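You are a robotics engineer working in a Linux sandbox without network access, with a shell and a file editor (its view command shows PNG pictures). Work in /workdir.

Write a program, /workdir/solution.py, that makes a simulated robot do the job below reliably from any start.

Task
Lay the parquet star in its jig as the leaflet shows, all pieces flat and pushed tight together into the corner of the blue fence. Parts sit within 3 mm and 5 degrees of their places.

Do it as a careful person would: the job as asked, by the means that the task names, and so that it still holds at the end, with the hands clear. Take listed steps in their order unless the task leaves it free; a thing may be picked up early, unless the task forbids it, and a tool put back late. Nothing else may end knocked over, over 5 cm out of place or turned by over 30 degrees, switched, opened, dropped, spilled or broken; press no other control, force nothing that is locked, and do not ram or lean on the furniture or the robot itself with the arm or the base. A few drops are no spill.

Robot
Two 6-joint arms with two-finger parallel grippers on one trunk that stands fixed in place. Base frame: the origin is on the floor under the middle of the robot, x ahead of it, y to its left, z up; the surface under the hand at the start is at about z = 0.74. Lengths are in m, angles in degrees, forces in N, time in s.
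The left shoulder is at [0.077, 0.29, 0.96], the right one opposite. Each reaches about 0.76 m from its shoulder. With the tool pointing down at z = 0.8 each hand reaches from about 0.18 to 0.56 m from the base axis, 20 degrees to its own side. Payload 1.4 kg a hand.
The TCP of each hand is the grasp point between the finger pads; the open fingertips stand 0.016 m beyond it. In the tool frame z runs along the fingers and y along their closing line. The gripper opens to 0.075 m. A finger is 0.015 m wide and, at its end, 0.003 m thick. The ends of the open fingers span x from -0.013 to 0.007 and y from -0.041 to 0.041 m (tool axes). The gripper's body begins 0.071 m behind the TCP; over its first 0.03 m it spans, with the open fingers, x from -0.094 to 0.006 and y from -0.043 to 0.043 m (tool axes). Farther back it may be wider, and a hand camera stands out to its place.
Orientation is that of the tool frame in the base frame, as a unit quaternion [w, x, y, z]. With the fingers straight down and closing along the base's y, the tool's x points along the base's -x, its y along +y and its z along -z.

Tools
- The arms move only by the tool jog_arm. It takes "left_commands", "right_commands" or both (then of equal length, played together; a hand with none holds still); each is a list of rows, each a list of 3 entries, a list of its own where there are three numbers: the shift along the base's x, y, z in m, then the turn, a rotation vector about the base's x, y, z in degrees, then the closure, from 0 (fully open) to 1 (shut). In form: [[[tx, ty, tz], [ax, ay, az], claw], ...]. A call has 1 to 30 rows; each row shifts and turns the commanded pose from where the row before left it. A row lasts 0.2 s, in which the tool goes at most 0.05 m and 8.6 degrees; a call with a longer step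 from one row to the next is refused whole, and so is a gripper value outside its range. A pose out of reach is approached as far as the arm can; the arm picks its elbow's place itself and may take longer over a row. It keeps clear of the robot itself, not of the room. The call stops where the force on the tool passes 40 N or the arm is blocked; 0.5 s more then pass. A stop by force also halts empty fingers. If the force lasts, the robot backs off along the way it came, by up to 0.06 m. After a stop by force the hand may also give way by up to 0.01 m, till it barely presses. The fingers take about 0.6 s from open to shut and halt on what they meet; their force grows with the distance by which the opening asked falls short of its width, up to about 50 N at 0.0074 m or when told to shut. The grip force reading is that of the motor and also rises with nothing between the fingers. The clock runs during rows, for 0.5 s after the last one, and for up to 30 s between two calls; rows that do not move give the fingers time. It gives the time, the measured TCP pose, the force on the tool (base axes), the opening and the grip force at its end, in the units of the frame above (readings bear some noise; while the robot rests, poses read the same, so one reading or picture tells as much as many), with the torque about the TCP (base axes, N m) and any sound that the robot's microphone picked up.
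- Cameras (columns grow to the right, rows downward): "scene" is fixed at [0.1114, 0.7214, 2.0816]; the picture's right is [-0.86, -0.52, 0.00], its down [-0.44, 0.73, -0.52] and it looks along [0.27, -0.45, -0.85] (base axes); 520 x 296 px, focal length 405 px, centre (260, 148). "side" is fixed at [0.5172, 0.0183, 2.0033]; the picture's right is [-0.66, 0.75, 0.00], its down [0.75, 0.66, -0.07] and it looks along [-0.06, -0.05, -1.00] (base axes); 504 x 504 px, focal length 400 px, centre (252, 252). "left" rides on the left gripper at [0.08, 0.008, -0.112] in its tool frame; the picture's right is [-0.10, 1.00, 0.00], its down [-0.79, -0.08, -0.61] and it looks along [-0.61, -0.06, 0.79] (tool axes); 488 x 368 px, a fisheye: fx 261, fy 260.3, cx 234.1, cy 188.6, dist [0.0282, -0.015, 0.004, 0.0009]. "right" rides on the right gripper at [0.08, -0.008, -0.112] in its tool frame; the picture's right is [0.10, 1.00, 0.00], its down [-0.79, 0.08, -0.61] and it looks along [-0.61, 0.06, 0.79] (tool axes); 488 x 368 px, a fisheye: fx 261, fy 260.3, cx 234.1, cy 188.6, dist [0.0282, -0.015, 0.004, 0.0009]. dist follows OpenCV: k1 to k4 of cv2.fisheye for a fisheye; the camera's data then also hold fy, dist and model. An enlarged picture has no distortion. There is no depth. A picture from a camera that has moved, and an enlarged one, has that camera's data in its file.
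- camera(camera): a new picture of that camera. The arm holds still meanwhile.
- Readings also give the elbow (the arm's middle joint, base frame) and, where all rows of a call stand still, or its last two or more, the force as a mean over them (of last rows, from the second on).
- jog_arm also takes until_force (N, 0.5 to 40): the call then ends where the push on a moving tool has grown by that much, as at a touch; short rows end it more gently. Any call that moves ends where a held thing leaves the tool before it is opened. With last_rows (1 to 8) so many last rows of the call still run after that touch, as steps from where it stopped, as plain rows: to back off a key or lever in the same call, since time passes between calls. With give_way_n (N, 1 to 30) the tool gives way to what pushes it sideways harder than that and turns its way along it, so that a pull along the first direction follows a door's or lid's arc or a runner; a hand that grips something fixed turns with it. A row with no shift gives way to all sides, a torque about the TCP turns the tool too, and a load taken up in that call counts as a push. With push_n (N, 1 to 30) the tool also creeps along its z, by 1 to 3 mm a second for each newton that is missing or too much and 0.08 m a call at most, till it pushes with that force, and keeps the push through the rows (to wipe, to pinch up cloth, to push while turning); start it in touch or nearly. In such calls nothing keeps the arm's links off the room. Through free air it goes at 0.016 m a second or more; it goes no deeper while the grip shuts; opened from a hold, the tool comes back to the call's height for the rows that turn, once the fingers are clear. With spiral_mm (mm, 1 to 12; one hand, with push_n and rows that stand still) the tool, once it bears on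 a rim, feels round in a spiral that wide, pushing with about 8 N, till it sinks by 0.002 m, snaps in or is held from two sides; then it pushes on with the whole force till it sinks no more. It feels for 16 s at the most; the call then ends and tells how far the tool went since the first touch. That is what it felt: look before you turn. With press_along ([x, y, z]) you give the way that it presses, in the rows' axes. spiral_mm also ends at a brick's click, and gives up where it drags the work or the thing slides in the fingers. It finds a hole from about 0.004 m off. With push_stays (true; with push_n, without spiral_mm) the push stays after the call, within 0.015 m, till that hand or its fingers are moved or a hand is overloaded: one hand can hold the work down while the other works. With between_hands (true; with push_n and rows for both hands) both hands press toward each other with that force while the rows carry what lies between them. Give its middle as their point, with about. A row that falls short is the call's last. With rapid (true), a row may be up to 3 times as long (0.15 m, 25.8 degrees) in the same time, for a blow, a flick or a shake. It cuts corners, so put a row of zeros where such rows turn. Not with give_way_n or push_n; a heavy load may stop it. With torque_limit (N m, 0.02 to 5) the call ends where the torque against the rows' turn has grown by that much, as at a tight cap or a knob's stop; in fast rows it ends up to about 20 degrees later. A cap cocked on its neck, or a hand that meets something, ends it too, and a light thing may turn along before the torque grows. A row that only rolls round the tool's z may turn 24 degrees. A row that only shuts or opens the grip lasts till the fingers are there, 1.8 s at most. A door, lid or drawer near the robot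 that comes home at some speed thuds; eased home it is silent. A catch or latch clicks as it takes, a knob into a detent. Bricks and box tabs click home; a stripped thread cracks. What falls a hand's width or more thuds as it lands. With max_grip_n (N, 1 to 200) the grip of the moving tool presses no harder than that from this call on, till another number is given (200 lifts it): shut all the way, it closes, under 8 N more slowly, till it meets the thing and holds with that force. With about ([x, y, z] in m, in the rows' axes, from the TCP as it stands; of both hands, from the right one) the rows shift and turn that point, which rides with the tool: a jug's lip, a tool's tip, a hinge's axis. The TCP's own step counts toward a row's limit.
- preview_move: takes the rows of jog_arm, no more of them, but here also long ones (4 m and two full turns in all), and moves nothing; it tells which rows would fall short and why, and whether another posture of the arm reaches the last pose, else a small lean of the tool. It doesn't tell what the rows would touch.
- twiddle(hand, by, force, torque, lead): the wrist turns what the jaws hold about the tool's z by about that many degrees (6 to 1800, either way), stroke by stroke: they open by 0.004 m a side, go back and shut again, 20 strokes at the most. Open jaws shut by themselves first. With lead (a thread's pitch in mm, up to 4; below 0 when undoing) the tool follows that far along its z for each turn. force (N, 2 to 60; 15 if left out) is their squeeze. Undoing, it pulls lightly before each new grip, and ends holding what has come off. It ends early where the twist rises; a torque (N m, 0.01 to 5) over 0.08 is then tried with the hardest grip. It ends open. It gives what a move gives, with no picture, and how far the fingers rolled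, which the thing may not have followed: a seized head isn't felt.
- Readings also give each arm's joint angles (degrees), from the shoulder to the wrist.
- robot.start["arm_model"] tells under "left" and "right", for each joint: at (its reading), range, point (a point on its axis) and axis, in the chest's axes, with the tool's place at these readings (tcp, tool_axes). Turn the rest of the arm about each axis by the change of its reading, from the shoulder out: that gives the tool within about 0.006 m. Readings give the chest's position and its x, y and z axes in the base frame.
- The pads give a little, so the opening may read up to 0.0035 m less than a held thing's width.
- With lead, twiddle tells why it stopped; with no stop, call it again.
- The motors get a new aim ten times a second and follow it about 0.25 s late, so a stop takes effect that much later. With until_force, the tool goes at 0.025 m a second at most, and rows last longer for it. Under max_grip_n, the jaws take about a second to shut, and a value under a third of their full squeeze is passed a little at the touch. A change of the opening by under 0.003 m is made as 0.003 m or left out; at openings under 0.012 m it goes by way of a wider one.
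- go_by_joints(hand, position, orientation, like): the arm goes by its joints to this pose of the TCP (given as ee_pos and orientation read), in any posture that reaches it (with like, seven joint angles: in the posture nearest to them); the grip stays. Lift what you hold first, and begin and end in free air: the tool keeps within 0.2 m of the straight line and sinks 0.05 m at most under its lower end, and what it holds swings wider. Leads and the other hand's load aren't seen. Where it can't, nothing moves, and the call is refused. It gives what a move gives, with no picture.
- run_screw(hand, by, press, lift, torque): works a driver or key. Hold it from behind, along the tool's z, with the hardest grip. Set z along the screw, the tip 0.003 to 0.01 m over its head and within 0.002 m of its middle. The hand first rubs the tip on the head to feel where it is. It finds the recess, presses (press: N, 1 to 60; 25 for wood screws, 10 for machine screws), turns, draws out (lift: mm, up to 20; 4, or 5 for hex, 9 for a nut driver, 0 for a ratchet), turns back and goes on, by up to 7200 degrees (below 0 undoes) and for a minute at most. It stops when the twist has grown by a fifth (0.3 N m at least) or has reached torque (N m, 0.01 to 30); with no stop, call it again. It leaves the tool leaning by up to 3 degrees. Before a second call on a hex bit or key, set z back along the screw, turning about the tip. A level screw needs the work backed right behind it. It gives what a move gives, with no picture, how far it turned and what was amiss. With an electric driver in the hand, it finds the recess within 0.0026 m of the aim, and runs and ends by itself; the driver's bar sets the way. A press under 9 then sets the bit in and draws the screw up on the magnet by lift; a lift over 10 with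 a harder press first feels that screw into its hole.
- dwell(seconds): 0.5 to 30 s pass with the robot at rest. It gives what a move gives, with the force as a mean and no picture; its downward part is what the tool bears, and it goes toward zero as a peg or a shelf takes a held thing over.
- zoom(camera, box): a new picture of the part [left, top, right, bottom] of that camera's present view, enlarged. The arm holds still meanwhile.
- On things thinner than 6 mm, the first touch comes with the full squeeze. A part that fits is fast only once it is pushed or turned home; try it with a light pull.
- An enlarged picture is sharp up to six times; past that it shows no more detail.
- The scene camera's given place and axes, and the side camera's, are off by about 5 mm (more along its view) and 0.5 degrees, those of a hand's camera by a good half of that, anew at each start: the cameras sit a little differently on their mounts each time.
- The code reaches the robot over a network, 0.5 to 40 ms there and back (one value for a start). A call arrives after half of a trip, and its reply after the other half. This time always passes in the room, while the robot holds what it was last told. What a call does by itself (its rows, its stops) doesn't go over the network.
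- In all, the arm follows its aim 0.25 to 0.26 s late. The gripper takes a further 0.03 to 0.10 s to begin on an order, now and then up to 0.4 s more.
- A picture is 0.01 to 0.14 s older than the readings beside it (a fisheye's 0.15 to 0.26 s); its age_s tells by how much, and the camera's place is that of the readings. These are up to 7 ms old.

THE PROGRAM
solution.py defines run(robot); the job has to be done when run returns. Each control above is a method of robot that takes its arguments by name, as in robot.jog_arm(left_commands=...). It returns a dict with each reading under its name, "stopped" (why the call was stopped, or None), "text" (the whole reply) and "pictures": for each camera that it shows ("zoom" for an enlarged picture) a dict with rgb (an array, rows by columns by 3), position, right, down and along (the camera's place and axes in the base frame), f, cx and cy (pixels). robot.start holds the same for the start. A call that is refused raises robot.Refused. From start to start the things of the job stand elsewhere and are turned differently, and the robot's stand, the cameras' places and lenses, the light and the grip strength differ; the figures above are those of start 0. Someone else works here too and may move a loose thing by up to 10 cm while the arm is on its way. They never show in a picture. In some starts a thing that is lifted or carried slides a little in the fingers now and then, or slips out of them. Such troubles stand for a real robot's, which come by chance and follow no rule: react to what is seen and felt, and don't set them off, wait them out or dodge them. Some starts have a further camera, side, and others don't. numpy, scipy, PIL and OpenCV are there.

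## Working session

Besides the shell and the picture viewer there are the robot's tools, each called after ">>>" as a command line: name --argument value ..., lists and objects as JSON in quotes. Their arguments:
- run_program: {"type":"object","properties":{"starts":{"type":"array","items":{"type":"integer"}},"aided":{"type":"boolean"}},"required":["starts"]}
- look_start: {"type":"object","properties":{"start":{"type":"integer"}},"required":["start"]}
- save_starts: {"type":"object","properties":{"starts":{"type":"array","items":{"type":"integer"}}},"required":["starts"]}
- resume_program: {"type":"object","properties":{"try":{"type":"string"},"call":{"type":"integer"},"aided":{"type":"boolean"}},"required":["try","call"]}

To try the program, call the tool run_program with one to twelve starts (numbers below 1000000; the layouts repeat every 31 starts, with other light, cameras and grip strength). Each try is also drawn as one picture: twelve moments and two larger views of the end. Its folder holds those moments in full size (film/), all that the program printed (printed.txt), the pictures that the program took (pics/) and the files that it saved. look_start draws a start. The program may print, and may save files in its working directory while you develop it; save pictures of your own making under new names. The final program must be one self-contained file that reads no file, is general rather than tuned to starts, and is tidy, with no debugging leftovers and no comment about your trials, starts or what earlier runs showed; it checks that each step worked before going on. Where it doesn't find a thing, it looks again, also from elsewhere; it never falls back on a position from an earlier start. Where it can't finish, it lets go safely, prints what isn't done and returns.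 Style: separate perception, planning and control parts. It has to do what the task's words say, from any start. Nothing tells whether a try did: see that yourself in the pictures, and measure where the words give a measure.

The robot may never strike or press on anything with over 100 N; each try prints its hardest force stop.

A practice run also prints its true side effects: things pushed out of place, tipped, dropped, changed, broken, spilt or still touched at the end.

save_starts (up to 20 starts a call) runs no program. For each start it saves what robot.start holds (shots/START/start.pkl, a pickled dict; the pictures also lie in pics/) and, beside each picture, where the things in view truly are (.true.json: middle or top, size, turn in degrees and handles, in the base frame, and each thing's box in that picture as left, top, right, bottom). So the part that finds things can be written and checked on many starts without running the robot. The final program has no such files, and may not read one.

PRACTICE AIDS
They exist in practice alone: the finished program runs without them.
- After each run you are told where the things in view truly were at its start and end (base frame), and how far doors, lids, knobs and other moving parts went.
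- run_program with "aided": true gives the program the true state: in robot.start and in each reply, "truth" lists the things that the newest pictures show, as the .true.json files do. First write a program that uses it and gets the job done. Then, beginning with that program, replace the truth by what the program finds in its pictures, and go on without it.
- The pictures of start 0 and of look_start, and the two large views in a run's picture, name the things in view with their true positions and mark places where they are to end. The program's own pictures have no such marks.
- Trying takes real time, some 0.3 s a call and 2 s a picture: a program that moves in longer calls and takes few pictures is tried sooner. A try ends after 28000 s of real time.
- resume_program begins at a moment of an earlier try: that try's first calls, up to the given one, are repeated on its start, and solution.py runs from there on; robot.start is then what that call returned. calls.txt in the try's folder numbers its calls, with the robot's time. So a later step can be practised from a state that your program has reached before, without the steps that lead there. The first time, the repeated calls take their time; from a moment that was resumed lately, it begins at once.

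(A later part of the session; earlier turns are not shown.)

```bash
cd /workdir; cat src/a_geometry.py src/b_robot.py
```

```text
"""Lays the parquet star in its jig.

The hand cameras find the jig and the twenty pieces and calibrate the arms on the way. Each piece
is then carried to just short of its place, in the leaflet's order, and pushed home with the
fingertips. Every step is looked at afterwards and repeated if it did not work.

Parts: geometry, the robot's shape, perception, planning, control, and the job itself.
"""
import itertools
import os
from dataclasses import dataclass

os.environ.setdefault("OPENBLAS_NUM_THREADS", "1")

import cv2
import numpy as np
from scipy import sparse

cv2.setNumThreads(1)

# ======================================================================================
# Geometry: frames, polygons, the pieces and the pattern
# ======================================================================================

MM = 1e-3
DEG = np.pi / 180

TABLE = 0.74
BOARD = TABLE + 12 * MM
THICKNESS = 19 * MM
SIDE = 55 * MM
SLANT = SIDE / np.sqrt(2)
BORDER = 28 * MM
FIELD = 2 * SIDE + 2 * SLANT
PANEL = FIELD + 2 * BORDER
PLAY = 0.2 * MM
BOARD_REACH = 264 * MM
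FENCE_WIDTH = 20 * MM
FENCE_HEIGHT = 10 * MM


def turn(axis, angle):
    """Rotation matrices about a coordinate axis, for one angle or an array of them."""
    angle = np.asarray(angle, float)
    i, j = (axis + 1) % 3, (axis + 2) % 3
    out = np.zeros(angle.shape + (3, 3))
    out[..., axis, axis] = 1
    out[..., i, i] = out[..., j, j] = np.cos(angle)
    out[..., j, i] = np.sin(angle)
    out[..., i, j] = -out[..., j, i]
    return out


def frame(position=(0, 0, 0), rotation=np.eye(3)):
    position, rotation = np.asarray(position, float), np.asarray(rotation, float)
    out = np.zeros(np.broadcast_shapes(position.shape[:-1], rotation.shape[:-2]) + (4, 4))
    out[..., :3, :3], out[..., :3, 3], out[..., 3, 3] = rotation, position, 1
    return out


def inverse(frames):
    back = frames[..., :3, :3].swapaxes(-1, -2)
    return frame(-(back @ frames[..., :3, 3:])[..., 0], back)


def apply(frames, points):
    return points @ frames[..., :3, :3].swapaxes(-1, -2) + frames[..., None, :3, 3]


def nudge(twist):
    """The frames that are shifted by the first three numbers and turned a little by the others."""
    return frame(twist[..., :3], turn(0, twist[..., 3]) @ turn(1, twist[..., 4]) @ turn(2, twist[..., 5]))


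def rotation_vector(rotation):
    spin = (rotation - rotation.T)[[2, 0, 1], [1, 2, 0]] / 2
    sine = np.linalg.norm(spin)
    return spin * np.arctan2(sine, (np.trace(rotation) - 1) / 2) / max(sine, 1e-12)


def lying(pose, level):
    """The frame of something that lies at pose (x, y, yaw) on a surface at this level."""
    pose = np.asarray(pose, float)
    out = frame(rotation=turn(2, pose[..., 2]))
    out[..., :2, 3], out[..., 2, 3] = pose[..., :2], level
    return out


def flat_pose(frames):
    yaw = np.arctan2(frames[..., 1, 0], frames[..., 0, 0])
    return np.concatenate([frames[..., :2, 3], yaw[..., None]], -1)


def wrap(angle, period=2 * np.pi):
    return (angle + period / 2) % period - period / 2


def direction(angle):
    return np.stack([np.cos(angle), np.sin(angle)], -1)


def bearing(vector):
    return np.arctan2(vector[..., 1], vector[..., 0])


def length(vector):
    return np.sqrt((vector * vector).sum(-1))


def cross(a, b):
    return a[..., 0] * b[..., 1] - a[..., 1] * b[..., 0]


def rotated(points, angle):
    cos, sin = np.cos(angle), np.sin(angle)
    x, y = points[..., 0], points[..., 1]
    return np.stack([cos * x - sin * y, sin * x + cos * y], -1)


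def placed(points, pose):
    """Plane points of a thing's own frame, seen from the frame in which it lies at pose."""
    pose = np.asarray(pose, float)
    return rotated(points, pose[..., None, 2]) + pose[..., None, :2]


def compose(outer, inner):
    inner = np.asarray(inner, float)
    return np.concatenate([rotated(inner[..., :2], outer[2]) + outer[:2], inner[..., 2:] + outer[2]], -1)


def relative(outer, pose):
    pose = np.asarray(pose, float)
    return np.concatenate([rotated(pose[..., :2] - outer[:2], -outer[2]), pose[..., 2:] - outer[2]], -1)


def box(x0, x1, y0, y1):
    return np.array([(x0, y0), (x1, y0), (x1, y1), (x0, y1)], float)


def normals(polygon):
    """Outward normals of an anticlockwise polygon; side i runs from corner i to the next."""
    sides = np.roll(polygon, -1, -2) - polygon
    return sides[..., ::-1] * (1, -1) / length(sides)[..., None]


def outside(points, polygon):
    """How far points lie outside a convex polygon's farthest side line; negative inside."""
    across = normals(polygon)
    return (points @ across.T - (across * polygon).sum(1)).max(-1)


def gap(a, b):
    """The widest gap between convex polygons along one of their normals; negative on overlap."""
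    def one_way(p, q):
        across = normals(p)
        return ((q @ across.swapaxes(-1, -2)).min(-2) - (across * p).sum(-1)).max(-1)
    return np.maximum(one_way(a, b), one_way(b, a))


def least_gap(polygons, others, far=40 * MM):
    """For each quadrilateral its gap to the nearest of the others, up to `far`."""
    flat = polygons.reshape(-1, 4, 2)
    middles = flat.mean(1)
    sizes = length(flat - middles[:, None]).max(1)
    gaps = np.full(len(flat), far)
    for other in others:
        close = outside(middles, other) < gaps + sizes
        gaps[close] = np.minimum(gaps[close], gap(flat[close], other))
    return gaps.reshape(polygons.shape[:-2])


def inset(polygon, by):
    after = normals(polygon)
    before = np.roll(after, 1, 0)
    return polygon - by * (after + before) / (1 + (after * before).sum(1))[:, None]


def along(path, step):
    """Evenly spread points on a polyline, with their tangents and the lengths of their legs."""
    points, tangents, legs = [], [], []
    for start, end in zip(path, path[1:]):
        leg = length(end - start)
        count = max(int(leg > MM), round(leg / step))
        points += list(start + np.outer((np.arange(count) + 0.5) / count, end - start))
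        tangents += [(end - start) / leg] * count
        legs += [leg] * count
    return np.array(points), np.array(tangents), np.array(legs)


def closed(polygon):
    return np.vstack([polygon, polygon[:1]])


def raised(points, z):
    return np.concatenate([points, np.broadcast_to(z, points.shape[:-1])[..., None]], -1)


def prism_planes(polygon, low, high):
    """The six planes (normal, -offset) that bound a prism over a quadrilateral."""
    across = normals(polygon)
    walls = np.c_[across, np.zeros(4), -(across * polygon).sum(1)]
    return np.vstack([walls, (0, 0, 1, -high), (0, 0, -1, low)])


class Shape:
    """A rigid thing made of prisms. The last ones, all equally high, show its colour on top.

    A colour is (brightness, red against green, yellow against blue) in logarithms, with the
    table as zero.
    """

    def __init__(self, name, prisms, colour, period, step=4 * MM):
        self.name, self.colour, self.period = name, np.array(colour, np.float32), period
        self.outline, _, self.height = prisms[-1]
        self.planes = np.array([prism_planes(*prism) for prism in prisms])
        self.radius = max(length(polygon).max() for polygon, _, _ in prisms)
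        self.area = cross(self.outline, np.roll(self.outline, -1, 0)).sum() / 2
        edges = [along(raised(closed(polygon), z), step) for polygon, *heights in prisms for z in heights]
        self.edge_points, self.edge_tangents, legs = map(np.concatenate, zip(*edges))
        self.edge_weights = (2 + legs / (60 * MM)) * step / legs
        tops = [polygon for polygon, _, high in prisms if high == self.height]
        rims = [along(closed(polygon), 2 * step) for polygon in tops]
        self.rim, tangents, legs = map(np.concatenate, zip(*rims))
        self.rim_bearings, self.rim_weights = bearing(tangents) + np.pi / 2, 1 + 80 * MM / legs
        core = np.vstack([along(closed(inset(polygon, 4 * MM)), 3 * step)[0] for polygon in tops])
        self.core = core[np.min([outside(core, polygon) for polygon in tops], 0) < -3.9 * MM]


def piece_shape(name, corners, colour, period, step=4 * MM):
    return Shape(name, [(inset(np.array(corners), PLAY), 0, THICKNESS)], colour, period, step)


LONG, SHORT = SIDE * direction(np.pi / 8)
RHOMB = [(LONG, 0), (0, SHORT), (-LONG, 0), (0, -SHORT)]
MAPLE = piece_shape("maple diamond", RHOMB, (0.0, 0.25, 0.52), np.pi)
WALNUT = piece_shape("walnut diamond", RHOMB, (-1.03, 0.59, 0.54), np.pi)
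SQUARE = piece_shape("oak square", box(-SIDE / 2, SIDE / 2, -SIDE / 2, SIDE / 2), (-0.36, 0.6, 1.12), np.pi / 2)
APEX = 2 * SLANT / 3 - PLAY
TRIANGLE = piece_shape("cherry triangle", [(-SLANT, -SLANT / 3), (SLANT, -SLANT / 3), (PLAY, APEX), (-PLAY, APEX)],
                       (-0.76, 1.5, 1.09), 2 * np.pi)
STRIP = piece_shape("ash strip", [(-PANEL / 2, -BORDER / 2), (PANEL / 2, -BORDER / 2), (FIELD / 2, BORDER / 2),
                                  (-FIELD / 2, BORDER / 2)], (-0.52, 0.13, 0.13), 2 * np.pi, 6 * MM)
PIECE_SHAPES = (MAPLE, WALNUT, SQUARE, TRIANGLE, STRIP)
PIECES_PER_SHAPE = 4
HALF_TURN = np.array([0, 0, np.pi])

# The jig's frame has its origin in the fence's inner corner; the board lies toward -x and -y.
BOARD_OUTLINE = box(-BOARD_REACH, FENCE_WIDTH, -BOARD_REACH, FENCE_WIDTH)
FENCES = (box(0, FENCE_WIDTH, -BOARD_REACH, FENCE_WIDTH), box(-BOARD_REACH, 0, 0, FENCE_WIDTH))
JIG = Shape("jig", [(BOARD_OUTLINE, 0, BOARD - TABLE)]
            + [(fence, BOARD - TABLE, BOARD - TABLE + FENCE_HEIGHT) for fence in FENCES],
            (-0.75, -0.8, -0.97), 2 * np.pi, 8 * MM)

# The leaflet leans away from the robot; its frame is at the middle of its lower edge.
LEAFLET_WIDTH, LEAFLET_HEIGHT, LEAFLET_SLOPE = 0.42, 0.297, 60 * DEG


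class Slot:
    """A piece's place in the pattern, given by its bearing from the star's middle."""

    def __init__(self, shape, degrees, leeway=0.0):
        angle = degrees * DEG
        distance, yaw = {STRIP: ((FIELD + BORDER) / 2, angle + np.pi / 2),
                         TRIANGLE: (FIELD / 2 - SLANT / 3, angle + np.pi / 2),
                         SQUARE: ((FIELD - SIDE) / np.sqrt(2), 0)}.get(shape, (LONG, angle))
        self.shape, self.leeway = shape, leeway
        self.pose = np.r_[(distance * direction(angle) - PANEL / 2) * (1 - PLAY / BORDER), yaw]


# The leaflet's order. The left triangle is left a little out until the two diamonds after it are
# in, since the second of them slides in between it and the first.
SLOTS = [Slot(STRIP, 0), Slot(STRIP, 90),
         Slot(SQUARE, 45), Slot(TRIANGLE, 0), Slot(TRIANGLE, 90, leeway=12 * MM),
         Slot(MAPLE, 22.5), Slot(WALNUT, 67.5),
         Slot(MAPLE, 112.5), Slot(WALNUT, -22.5),
         Slot(SQUARE, -45), Slot(SQUARE, 135),
         Slot(WALNUT, 157.5), Slot(MAPLE, -67.5),
         Slot(MAPLE, -157.5), Slot(WALNUT, -112.5),
         Slot(SQUARE, -135), Slot(TRIANGLE, -90), Slot(TRIANGLE, 180),
         Slot(STRIP, -90), Slot(STRIP, 180)]
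from a_geometry import *

# ======================================================================================
# The robot's shape: arm kinematics and the gripper
# ======================================================================================

HANDS = {"left": 1, "right": -1}
SHOULDER_OFFSET, UPPER_ARM, FOREARM, WRIST = 0.02, 0.264, 0.2523, 0.0739
ELBOW_STRAIGHT = 13.76 * DEG
WRIST_TO_TCP = np.array([0.044, 0, 0.1663])
JOINT_LOW = np.array([-120, -80, 30, -83, 8, -112]) * DEG
JOINT_HIGH = np.array([120, 110, 168, 83, 172, 112]) * DEG

MAX_OPENING = 75 * MM
TIP = 16 * MM
# A finger's sections from the tip back: z, x of its back, x of its camera side, thickness.
FINGER = np.array([(16, -6.5, 6, 2.3), (-11, -27, 6, 7.1), (-50, -58, 6, 24), (-70, -94, 6, 28)]) * MM
# The lines (x, y beyond the pad, z) along which the hand's camera sees a finger's outline.
FINGER_OUTLINE = [np.array(line) * MM for line in ([(5.5, 2.5, 14), (5.5, 7.1, -11), (5.5, 16, -32)],
                                                   [(-7.2, 0, 14), (-19.9, 0, -1), (-42.4, 0, -36)],
                                                   [(5.6, 0, 15), (5.6, 2, 15)])]
# Boxes (x0, x1, y0, y1, z0, z1) round the finger rail, the motor and the camera.
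GRIPPER_BOXES = np.array([(-94, 8, -52, 52, -88, -53), (-76, -12, -32, 32, -170, -88),
                          (74, 102, -22, 22, -136, -108)]) * MM


def shoulder(hand):
    return np.array([0.06, 0.3 * HANDS[hand], 0.96])


def forward(hand, joints):
    """The tool frames for these joint angles."""
    side = HANDS[hand]
    swing, lift, elbow, bend, sway, roll = np.moveaxis(joints, -1, 0)
    forearm, pitch = lift + elbow - ELBOW_STRAIGHT, lift + elbow + bend
    out = SHOULDER_OFFSET + UPPER_ARM * np.sin(lift) + FOREARM * np.sin(forearm) + WRIST * np.sin(pitch)
    up = UPPER_ARM * np.cos(lift) + FOREARM * np.cos(forearm) + WRIST * np.cos(pitch)
    wrist = shoulder(hand) + np.stack([out * np.cos(swing), -side * out * np.sin(swing), up], -1)
    rotation = turn(2, -side * swing) @ turn(1, pitch) @ turn(0, side * (np.pi / 2 - sway)) @ turn(2, -side * roll)
    return frame(wrist + rotation @ WRIST_TO_TCP, rotation)


def backward(hand, tools):
    """The joint angles for these tool frames, elbow up. Out of reach, the elbow is straight."""
    side = HANDS[hand]
    wrist = tools[..., :3, 3] - tools[..., :3, :3] @ WRIST_TO_TCP - shoulder(hand)
    azimuth = bearing(wrist)
    local = turn(2, -azimuth) @ tools[..., :3, :3]
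    pitch = np.arctan2(local[..., 0, 2], local[..., 2, 2]) % (2 * np.pi)
    local = turn(1, -pitch) @ local
    sway = np.arctan2(-local[..., 1, 2], local[..., 2, 2])
    roll = np.arctan2(-local[..., 0, 1], local[..., 0, 0])
    out = length(wrist[..., :2]) - SHOULDER_OFFSET - WRIST * np.sin(pitch)
    up = wrist[..., 2] - WRIST * np.cos(pitch)
    fold = np.arccos(np.clip((out**2 + up**2 - UPPER_ARM**2 - FOREARM**2) / (2 * UPPER_ARM * FOREARM), -1, 1))
    lift = np.arctan2(out, up) - np.arctan2(FOREARM * np.sin(fold), UPPER_ARM + FOREARM * np.cos(fold))
    elbow = fold + ELBOW_STRAIGHT
    return np.stack([-side * azimuth, lift, elbow, pitch - lift - elbow, np.pi / 2 - side * sway, -side * roll], -1)


def joint_room(joints):
    """The angle left to the nearest joint limit; negative if out of reach."""
    return np.minimum(joints - JOINT_LOW, JOINT_HIGH - joints).min(-1)


def within_limits(joints):
    """The nearest joint angles in range; an arm that is too straight is drawn in along itself."""
    fold = np.maximum(JOINT_LOW[2] - joints[..., 2:3], 0)
    return np.clip(joints + fold * (0, -0.5, 1, -0.5, 0, 0), JOINT_LOW, JOINT_HIGH)


def posture(tip, heading, tilt=0.0, roll=0.0):
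    """The fingertips are at tip and point down but for a tilt toward heading. At no roll the
    camera looks along the heading and the fingers close across it."""
    return np.stack(np.broadcast_arrays(*np.moveaxis(np.asarray(tip, float), -1, 0), heading, tilt, roll), -1)


def tool_frame(postures):
    rotation = turn(2, postures[..., 3]) @ turn(1, np.pi - postures[..., 4]) @ turn(2, postures[..., 5])
    return frame(postures[..., :3] - TIP * rotation[..., 2], rotation)


def upright_posture(tool):
    """A tool frame's posture, with no roll wherever the fingers close nearly level."""
    pointing = tool[:3, 2]
    heading = bearing(tool[:3, 1]) - np.pi / 2 if abs(tool[2, 1]) < 0.15 else bearing(pointing)
    tilt = np.arctan2(pointing[:2] @ direction(heading), -pointing[2])
    rest = (turn(2, heading) @ turn(1, np.pi - tilt)).T @ tool[:3, :3]
    return posture(fingertips(tool), heading, tilt, bearing(rest[:, 0]))


def fingertips(tools):
    return tools[..., :3, 3] + TIP * tools[..., :3, 2]


def read_tool(reading, hand):
    w, *axis = reading[hand + "_orientation"]
    size = max(np.linalg.norm(axis), 1e-12)
    return frame(reading[hand + "_ee_pos"], cv2.Rodrigues(np.array(axis) / size * 2 * np.arctan2(size, w))[0])


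def finger_corners(opening):
    """The corners of the fingers' sections in the tool frame, as (finger, section, corner, xyz)."""
    corners = np.array([[(back, 0, z), (front, 0, z), (front, thick, z), (back, FINGER[0, 3], z)]
                        for z, back, front, thick in FINGER])
    corners = corners + np.multiply.outer(opening, (0, 0.5, 0))[..., None, None, :]
    return np.stack([corners, corners * (1, -1, 1)], -4)


def finger_prints(postures, openings, level):
    """Quadrilaterals round what the fingers have below a level, and whether they have any."""
    tools = tool_frame(postures)[..., None, None, :, :]
    tips, roots = np.moveaxis(apply(tools, finger_corners(openings)[..., :2, :, :]), -3, 0)
    share = np.clip((level - tips[..., 2:]) / np.maximum(roots[..., 2:] - tips[..., 2:], MM), 0, 1.6)
    points = np.concatenate([tips, tips + share * (roots - tips)], -2)
    ways = direction(postures[..., 3, None, None] + np.array([45, 135, 225, 315]) * DEG)
    extent = ways @ points[..., :2].swapaxes(-1, -2) - (points[..., None, :, 2] > level + 1e-6)
    corners = np.take_along_axis(points[..., :2], extent.argmax(-1)[..., None], -2)
    return corners + 0.1 * MM * ways, tips[..., 2].min(-1) < level


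def box_points(x0, x1, y0, y1, z0, z1):
    sides = [np.linspace(a, b, 2 + int((b - a) / 0.025)) for a, b in ((x0, x1), (y0, y1), (z0, z1))]
    return np.array([p for p in itertools.product(*sides) if p[0] == x1 or p[1] in (y0, y1) or p[2] == z1])


BODY_POINTS = np.vstack([box_points(*part) for part in GRIPPER_BOXES])
HULL_POINTS = np.vstack([list(itertools.product(*part.reshape(3, 2))) for part in GRIPPER_BOXES]
                        + [finger_corners(MAX_OPENING)[:, 0].reshape(-1, 3)])


def gripper_planes(opening, margin=2 * MM):
    """Six planes round each part of the gripper that hides things from its camera."""
    parts = [prism_planes(box(-0.1, 0.012, -0.075, 0.075), -0.2, -0.062)]
    for side, (near, far) in itertools.product((1, -1), zip(FINGER[:2], FINGER[[1, 3]])):
        slope = (far - near) / (far[0] - near[0])
        back, outer = near[1] - slope[1] * near[0], near[3] - slope[3] * near[0]
        parts.append([(0, 0, 1, -near[0]), (0, 0, -1, far[0]), (1, 0, 0, -near[2]), (0, -side, 0, opening / 2),
                      (-1, 0, slope[1], back), (0, side, -slope[3], -outer - opening / 2)])
    return np.array(parts, float) - (0, 0, 0, margin)
```

```bash
cd /workdir; cat src/h_job.py src/g_control.py
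```

```text
from g_control import *

# ======================================================================================
# The job
# ======================================================================================

# Views of the table for the left hand, mirrored for the right: x, y, z, heading, tilt.
SURVEY = [(0.45, 0.17, 0.93, -20, 10), (0.52, 0.15, 0.91, -35, 18), (0.60, 0.34, 0.93, 0, 28), (0.50, 0.36, 0.93, 0, 10),
          (0.38, 0.18, 0.93, -10, 0), (0.38, 0.45, 0.93, 5, 0), (0.26, 0.36, 0.95, 0, 0)]
WIDER_SURVEY = [(0.26, 0.14, 0.93, -25, 0), (0.26, 0.56, 0.93, 25, 0), (0.40, 0.57, 0.91, 25, 10), (0.53, 0.52, 0.90, 20, 24),
                (0.63, 0.40, 0.88, -5, 35), (0.60, 0.20, 0.90, -20, 32), (0.50, 0.30, 0.90, -50, 15), (0.36, 0.02, 0.92, -30, 5)]
PARKED = (0.26, 0.42, 0.95, 0, 0)
SEATED = 1.6 * MM
ACCEPTABLE = 2.4 * MM
STEPS_PER_SLOT = 30


def sided(hand, view):
    x, y, z, heading, tilt = view
    return posture((x, y * HANDS[hand], z), heading * HANDS[hand] * DEG, tilt * DEG)


class Unfinished(Exception):
    """The job cannot be brought to its end."""


class Job:
    def __init__(self, robot):
        self.world = World(robot.start)
        self.arms = {hand: Arm(robot, self.world, hand) for hand in HANDS}
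        self.arm = self.arms["right"]
        self.rng = np.random.default_rng(0)
        self.laid = {}
        self.setbacks = {}

    def use(self, hand):
        """Makes this the working arm, with the other out of its way."""
        if hand != self.arm.hand:
            self.park(self.arm)
            self.arm = self.arms[hand]
        return self.arm

    def park(self, arm):
        goal = sided(arm.hand, PARKED)
        if length(goal[:3] - arm.posture[:3]) > 0.1:
            arm.travel(goal)

    # ---- looking

    def all_found(self):
        found = [piece.shape for piece in self.world.pieces if piece.present]
        return all(found.count(shape) >= PIECES_PER_SHAPE for shape in PIECE_SHAPES)

    def survey(self):
        for hand in HANDS:
            arm = self.use(hand)
            for index, view in enumerate(SURVEY):
                arm.travel(sided(hand, view), MAX_OPENING)
                picture = arm.look(calibrate=index == 0)
                if self.world.jig and index < 4:
                    self.world.leaflet.watch(picture, self.world.jig)
        self.search_table(WIDER_SURVEY)
        if not self.world.jig:
            raise Unfinished("the jig was not found")
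        self.world.note_area()

    def search_table(self, views):
        """Looks from more places, each time a little differently, till every piece is found."""
        for hand in sorted(HANDS, key=lambda hand: hand != self.arm.hand):
            for view in views:
                if self.all_found():
                    return
                self.use(hand).travel(sided(hand, view + self.rng.uniform(-1, 1, 5) * (0.015, 0.03, 0.01, 12, 2)))
                self.arm.look()

    def inspect(self, hand, piece, near=None, tries=3):
        """Looks at where a piece should be, from elsewhere if need be; tells whether it was seen."""
        arm, tried = self.use(hand), []
        for _ in range(tries):
            tried.append(viewpoint(self.world, hand, piece, arm.posture if near is None else near, tried))
            arm.travel(tried[-1])
            arm.look()
            if piece.seen_at < self.world.pictures:
                self.world.loosen(piece, UNSURE / 2)
            elif not self.world.surprised:
                break
        piece.present = piece.seen_at > self.world.pictures - len(tried)
        return piece.present

    def just_seen(self, hand, piece):
        """Whether this hand's last picture, taken close by, showed the piece."""
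        return (hand == self.arm.hand and piece.seen_at == self.world.pictures
                and length(self.arm.posture[:2] - piece.pose[:2]) < 0.12)

    def checked(self, planner):
        """A plan that is made, or made anew, after a close look with the hand that is to act."""
        plan = planner(tuple(HANDS), None)
        if plan is None or self.just_seen(plan.hand, plan.piece):
            return plan, plan is None
        if not self.inspect(plan.hand, plan.piece, plan.posture):
            return None, False
        return planner((plan.hand,), plan.piece), False

    # ---- acting

    def carry(self, plan):
        """Carries a piece and tells whether it was put down where planned."""
        arm, piece = self.use(plan.hand), plan.piece
        if not arm.pick(plan):
            self.world.loosen(piece, UNSURE / 2)
            self.inspect(plan.hand, piece)
            return False
        done = arm.put_down(plan.goal)
        if not done and arm.holds(piece.shape):
            arm.travel(cruising(plan.posture, arm.load))
            arm.lower(plan.posture)
        arm.let_go(UNSURE / 4 if done else 2 * UNSURE)
        return self.inspect(plan.hand, piece) and done

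    def push(self, plan):
        pushed = self.use(plan.hand).push(plan)
        for piece, pose in plan.outcome.items():
            way = misfit(piece.shape, pose, piece.pose)
            if pushed:
                self.world.state[piece.index] = pose
            slack = (1.5 * MM if piece is plan.piece else 0.3 * MM) + 0.25 * way
            self.world.loosen(piece, slack * np.array([1, 1, 1.5 / piece.shape.radius]))
        self.inspect(plan.hand, plan.piece)

    # ---- the pattern

    def target(self, slot):
        """A slot's pose in the jig's frame for now."""
        if slot.leeway:
            later = SLOTS[SLOTS.index(slot) + 2]
            if later not in self.laid or self.error(later) > 3 * MM:
                return slot.pose - (slot.leeway, 0, 0)
        return slot.pose

    def error(self, slot):
        return misfit(slot.shape, relative(self.world.jig.pose, self.laid[slot].pose), self.target(slot))

    def tolerance(self, slot):
        return 1.0 if self.target(slot) is slot.pose else 3.0

    def loose_pieces(self):
        return [piece for piece in self.world.pieces if piece.present and piece not in self.laid.values()]

    def setback(self, what):
        self.setbacks[what] = self.setbacks.get(what, 0) + 1
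        return self.setbacks[what]

    def fetch(self, pieces):
        """Pushes one of these pieces toward where it can be gripped."""
        def lack(piece):
            others = [other.outline for other in self.world.pieces if other.present and other is not piece]
            return grip_lack(piece.shape, piece.pose, np.array(others), 0) + 10 * MM * self.setbacks.get(piece, 0)

        piece = min(pieces, key=lack)
        margin = min(10 + 4 * self.setback(piece), 30) * MM
        plan, _ = self.checked(lambda hands, _: plan_fetch(self.world, piece, margin, self.rng, hands) if piece.present else None)
        if plan:
            self.push(plan)

    def move(self, pieces, target):
        """Takes one step toward having one of these pieces at target, or off the board with none.

        Gives the piece once it has been put down there.
        """
        def planner(hands, chosen):
            plans = [plan_carry(self.world, piece, target, self.rng, hands) for piece in ([chosen] if chosen else pieces)]
            return min(filter(None, plans), key=lambda plan: plan.cost + self.setbacks.get(plan.piece, 0) / 2, default=None)

        plan, hopeless = self.checked(planner)
        if hopeless:
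            self.fetch(pieces)
        elif plan and self.carry(plan):
            return plan.piece if plan.final else None
        elif plan:
            self.setback(plan.piece)
        return None

    def fill(self, slot):
        """Takes one step toward having a piece at this slot."""
        loose = self.loose_pieces()
        kin = [piece for piece in loose if piece.shape is slot.shape]
        place = compose(self.world.jig.pose, slot.pose)
        in_the_way = [piece for piece in loose if piece.level == BOARD
                      and gap(piece.outline, placed(slot.shape.outline, place)) < 45 * MM]
        if not kin:
            self.search_table(SURVEY + WIDER_SURVEY)
        elif any(piece not in kin for piece in in_the_way) or len(in_the_way) > 1:
            self.move(in_the_way, None)
        elif in_the_way and misfit(slot.shape, in_the_way[0].pose, place) < 25 * MM and self.setback((slot, "taken")) < 3:
            self.laid[slot] = in_the_way[0]
        elif piece := self.move(in_the_way or kin, self.target(slot)):
            self.laid[slot] = piece

    def tighten(self):
        """Takes one step toward having the laid pieces in their places; tells whether any was left."""
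        def planner(hands, _):
            targets = {piece: (compose(self.world.jig.pose, self.target(slot)), 0.6 * MM * self.tolerance(slot) ** 1.5)
                       for slot, piece in self.laid.items() if piece.present}
            plan = plan_seating(self.world, targets, self.rng, hands)
            return plan if plan and plan.gain > 0.6 else None

        worst = max(self.laid, key=lambda slot: self.error(slot) / self.tolerance(slot))
        error = self.error(worst) / self.tolerance(worst)
        if error < SEATED:
            return False
        plan, hopeless = self.checked(planner)
        if plan:
            self.push(plan)
        elif hopeless and error < ACCEPTABLE:
            return False
        elif hopeless and self.setback(worst) % 3 == 0:
            self.move([self.laid.pop(worst)], self.target(worst))
        return True

    def check_laid(self):
        """Looks for laid pieces that have gone missing, and forgets those that have left the board."""
        for slot, piece in list(self.laid.items()):
            if not (piece.present or self.inspect(self.arm.hand, piece)) or piece.level != BOARD:
                del self.laid[slot]

    def complete(self, slots):
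        """Works till these slots are filled and tight."""
        for _ in range(STEPS_PER_SLOT):
            self.check_laid()
            empty = [slot for slot in slots if slot not in self.laid]
            if empty:
                self.fill(empty[0])
            elif not self.tighten():
                return
        raise Unfinished(f"piece {len(slots)} of {len(SLOTS)} ({slots[-1].shape.name}) could not be laid")

    def do(self):
        self.survey()
        for count in range(1, len(SLOTS) + 1):
            self.complete(SLOTS[:count])


def run(robot):
    job = Job(robot)
    try:
        job.do()
        print("The parquet star is laid.")
    except Unfinished as reason:
        print(f"Not done: {reason}.")
    job.park(job.arm)
from f_plan import *

# ======================================================================================
# Control: moving an arm, gripping, putting down and pushing
# ======================================================================================

ROWS_PER_CALL = 30
BLOCKED = 6 * MM


class Arm:
    """Moves one arm so that its tool truly follows postures, as far as the world knows its errors."""

    def __init__(self, robot, world, hand):
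        self.robot, self.world, self.hand = robot, world, hand
        self.take(robot.start)
        self.aim, self.asked, self.load = self.reading, self.opening, None
        self.posture, self.aim_known = self.present_posture(), True

    def take(self, reply):
        self.reading, self.opening = read_tool(reply, self.hand), reply[self.hand + "_gripper_width"]

    @property
    def tool(self):
        return self.world.tool(self.hand, self.reading)

    @property
    def lag(self):
        """How far the fingertips are from where they were sent."""
        return fingertips(self.tool) - self.posture[:3]

    def present_posture(self):
        return upright_posture(self.tool)

    def play(self, postures, rest=1):
        """Sends the tool through postures, a row each, and tells whether it got to the end."""
        closure, rows = float(np.clip(1 - self.asked / MAX_OPENING, 0, 1)), []
        if len(postures):
            self.posture = postures[-1]
            for aim in forward(self.hand, within_limits(self.world.joints_for(self.hand, tool_frame(postures)))):
                shift, spin = aim[:3, 3] - self.aim[:3, 3], rotation_vector(aim[:3, :3] @ self.aim[:3, :3].T) / DEG
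                parts = 1 + int(max(length(shift) / 0.049, length(spin) / 8.5))
                rows += [[(shift / parts).tolist(), (spin / parts).tolist(), closure]] * parts
                self.aim = aim
        rows += [[[0, 0, 0], [0, 0, 0], closure]] * rest
        for first in range(0, len(rows), ROWS_PER_CALL):
            reply = self.robot.jog_arm(**{self.hand + "_commands": rows[first:first + ROWS_PER_CALL]})
            self.take(reply)
            if reply["stopped"]:
                self.recover()
                return False
        return True

    def recover(self):
        """After a stop the robot aims at where the tool has come to rest."""
        self.take(self.robot.dwell(seconds=1))
        self.aim, self.posture, self.aim_known = self.reading, self.present_posture(), False

    def straight(self, goal, stride=9 * MM, rest=1):
        return self.play(line(self.posture, goal, stride), rest)

    def travel(self, goal, opening=None):
        """Rises clear of the pieces and goes to a posture in free air."""
        top = cruising(self.posture, self.load)
        rise = line(self.posture, top, 12 * MM) if top[2] > self.posture[2] + MM else np.zeros((0, 6))
        if opening is not None and abs(opening - self.asked) > MM:
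            if len(rise) and not self.play(rise, 0):
                return False
            rise, self.asked = rise[:0], opening
        if not self.play(np.vstack([rise, route(self.world, self.hand, top, goal, self.load)]), 2):
            return False
        astray = length(self.reading[:3, 3] - self.aim[:3, 3])
        if astray > (9 * MM if self.aim_known else 3 * MM):
            self.aim = self.reading
            self.straight(self.posture, rest=2)
        self.aim_known = True
        return True

    def lower(self, goal):
        """Comes down to a posture and tells whether nothing was in the way."""
        return self.straight(goal) and self.lag[2] < BLOCKED

    def set_opening(self, opening):
        self.asked = opening
        self.play([])

    def look(self, calibrate=False):
        view = View(self.robot.camera(camera=self.hand)["pictures"][self.hand])
        if calibrate:
            self.world.calibrate_mount(self.hand, view, self.opening)
        self.world.observe(self.hand, view, self.reading, self.opening, self.load)
        return view

    def holds(self, shape):
        return -5 * MM < self.opening - GRIP_WIDTH[shape] < 2.5 * MM

    def pick(self, plan):
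        """Grips a piece; if that fails, the fingers are open again."""
        if not (self.travel(cruising(plan.posture), plan.opening) and self.lower(plan.posture)):
            return False
        planned = tool_frame(plan.posture)
        slip = (inverse(self.tool) @ planned)[:3, 3] * (1, 0, 1)
        self.set_opening(0)
        if not self.holds(plan.piece.shape):
            self.set_opening(plan.opening)
            return False
        self.load = Load(plan.piece, frame(slip) @ inverse(planned) @ plan.piece.frame)
        plan.piece.present, plan.piece.in_hand = False, True
        return True

    def put_down(self, goal):
        """Lowers the load to a pose in the jig's frame, and tells whether it got there."""
        def there():
            pose = compose(self.world.jig.pose, goal)
            return holding(self.load, pose, self.world.level_at(pose[:2]))

        for _ in range(2):
            if not (self.travel(cruising(there(), self.load)) and self.holds(self.load.piece.shape)):
                return False
            self.look()
            if length(there()[:2] - self.posture[:2]) > 1.5 * MM:
                self.straight(cruising(there(), self.load))
            if self.lower(shifted(there(), (0, 0, -MM))):
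                return True
        return False

    def let_go(self, spread):
        """Opens the fingers a little and notes that the load lies under them."""
        load, self.load = self.load, None
        self.world.put_by(self.hand, load.piece, flat_pose(self.tool @ load.grasp), spread)
        self.set_opening(GRIP_WIDTH[load.piece.shape] + 2 * RELEASE)

    def push(self, plan):
        """Makes a push and draws back from the piece; tells whether the fingers got down to it."""
        if not (self.travel(cruising(plan.posture), plan.opening) and self.lower(plan.posture)):
            return False
        way = plan.stroke / max(length(plan.stroke), MM)
        if self.straight(shifted(plan.posture, plan.stroke), 6 * MM):
            back = min(4 * MM - min(self.lag[:2] @ way, 0), length(plan.stroke))
            self.straight(shifted(self.posture, -back * way), rest=0)
        return True
```

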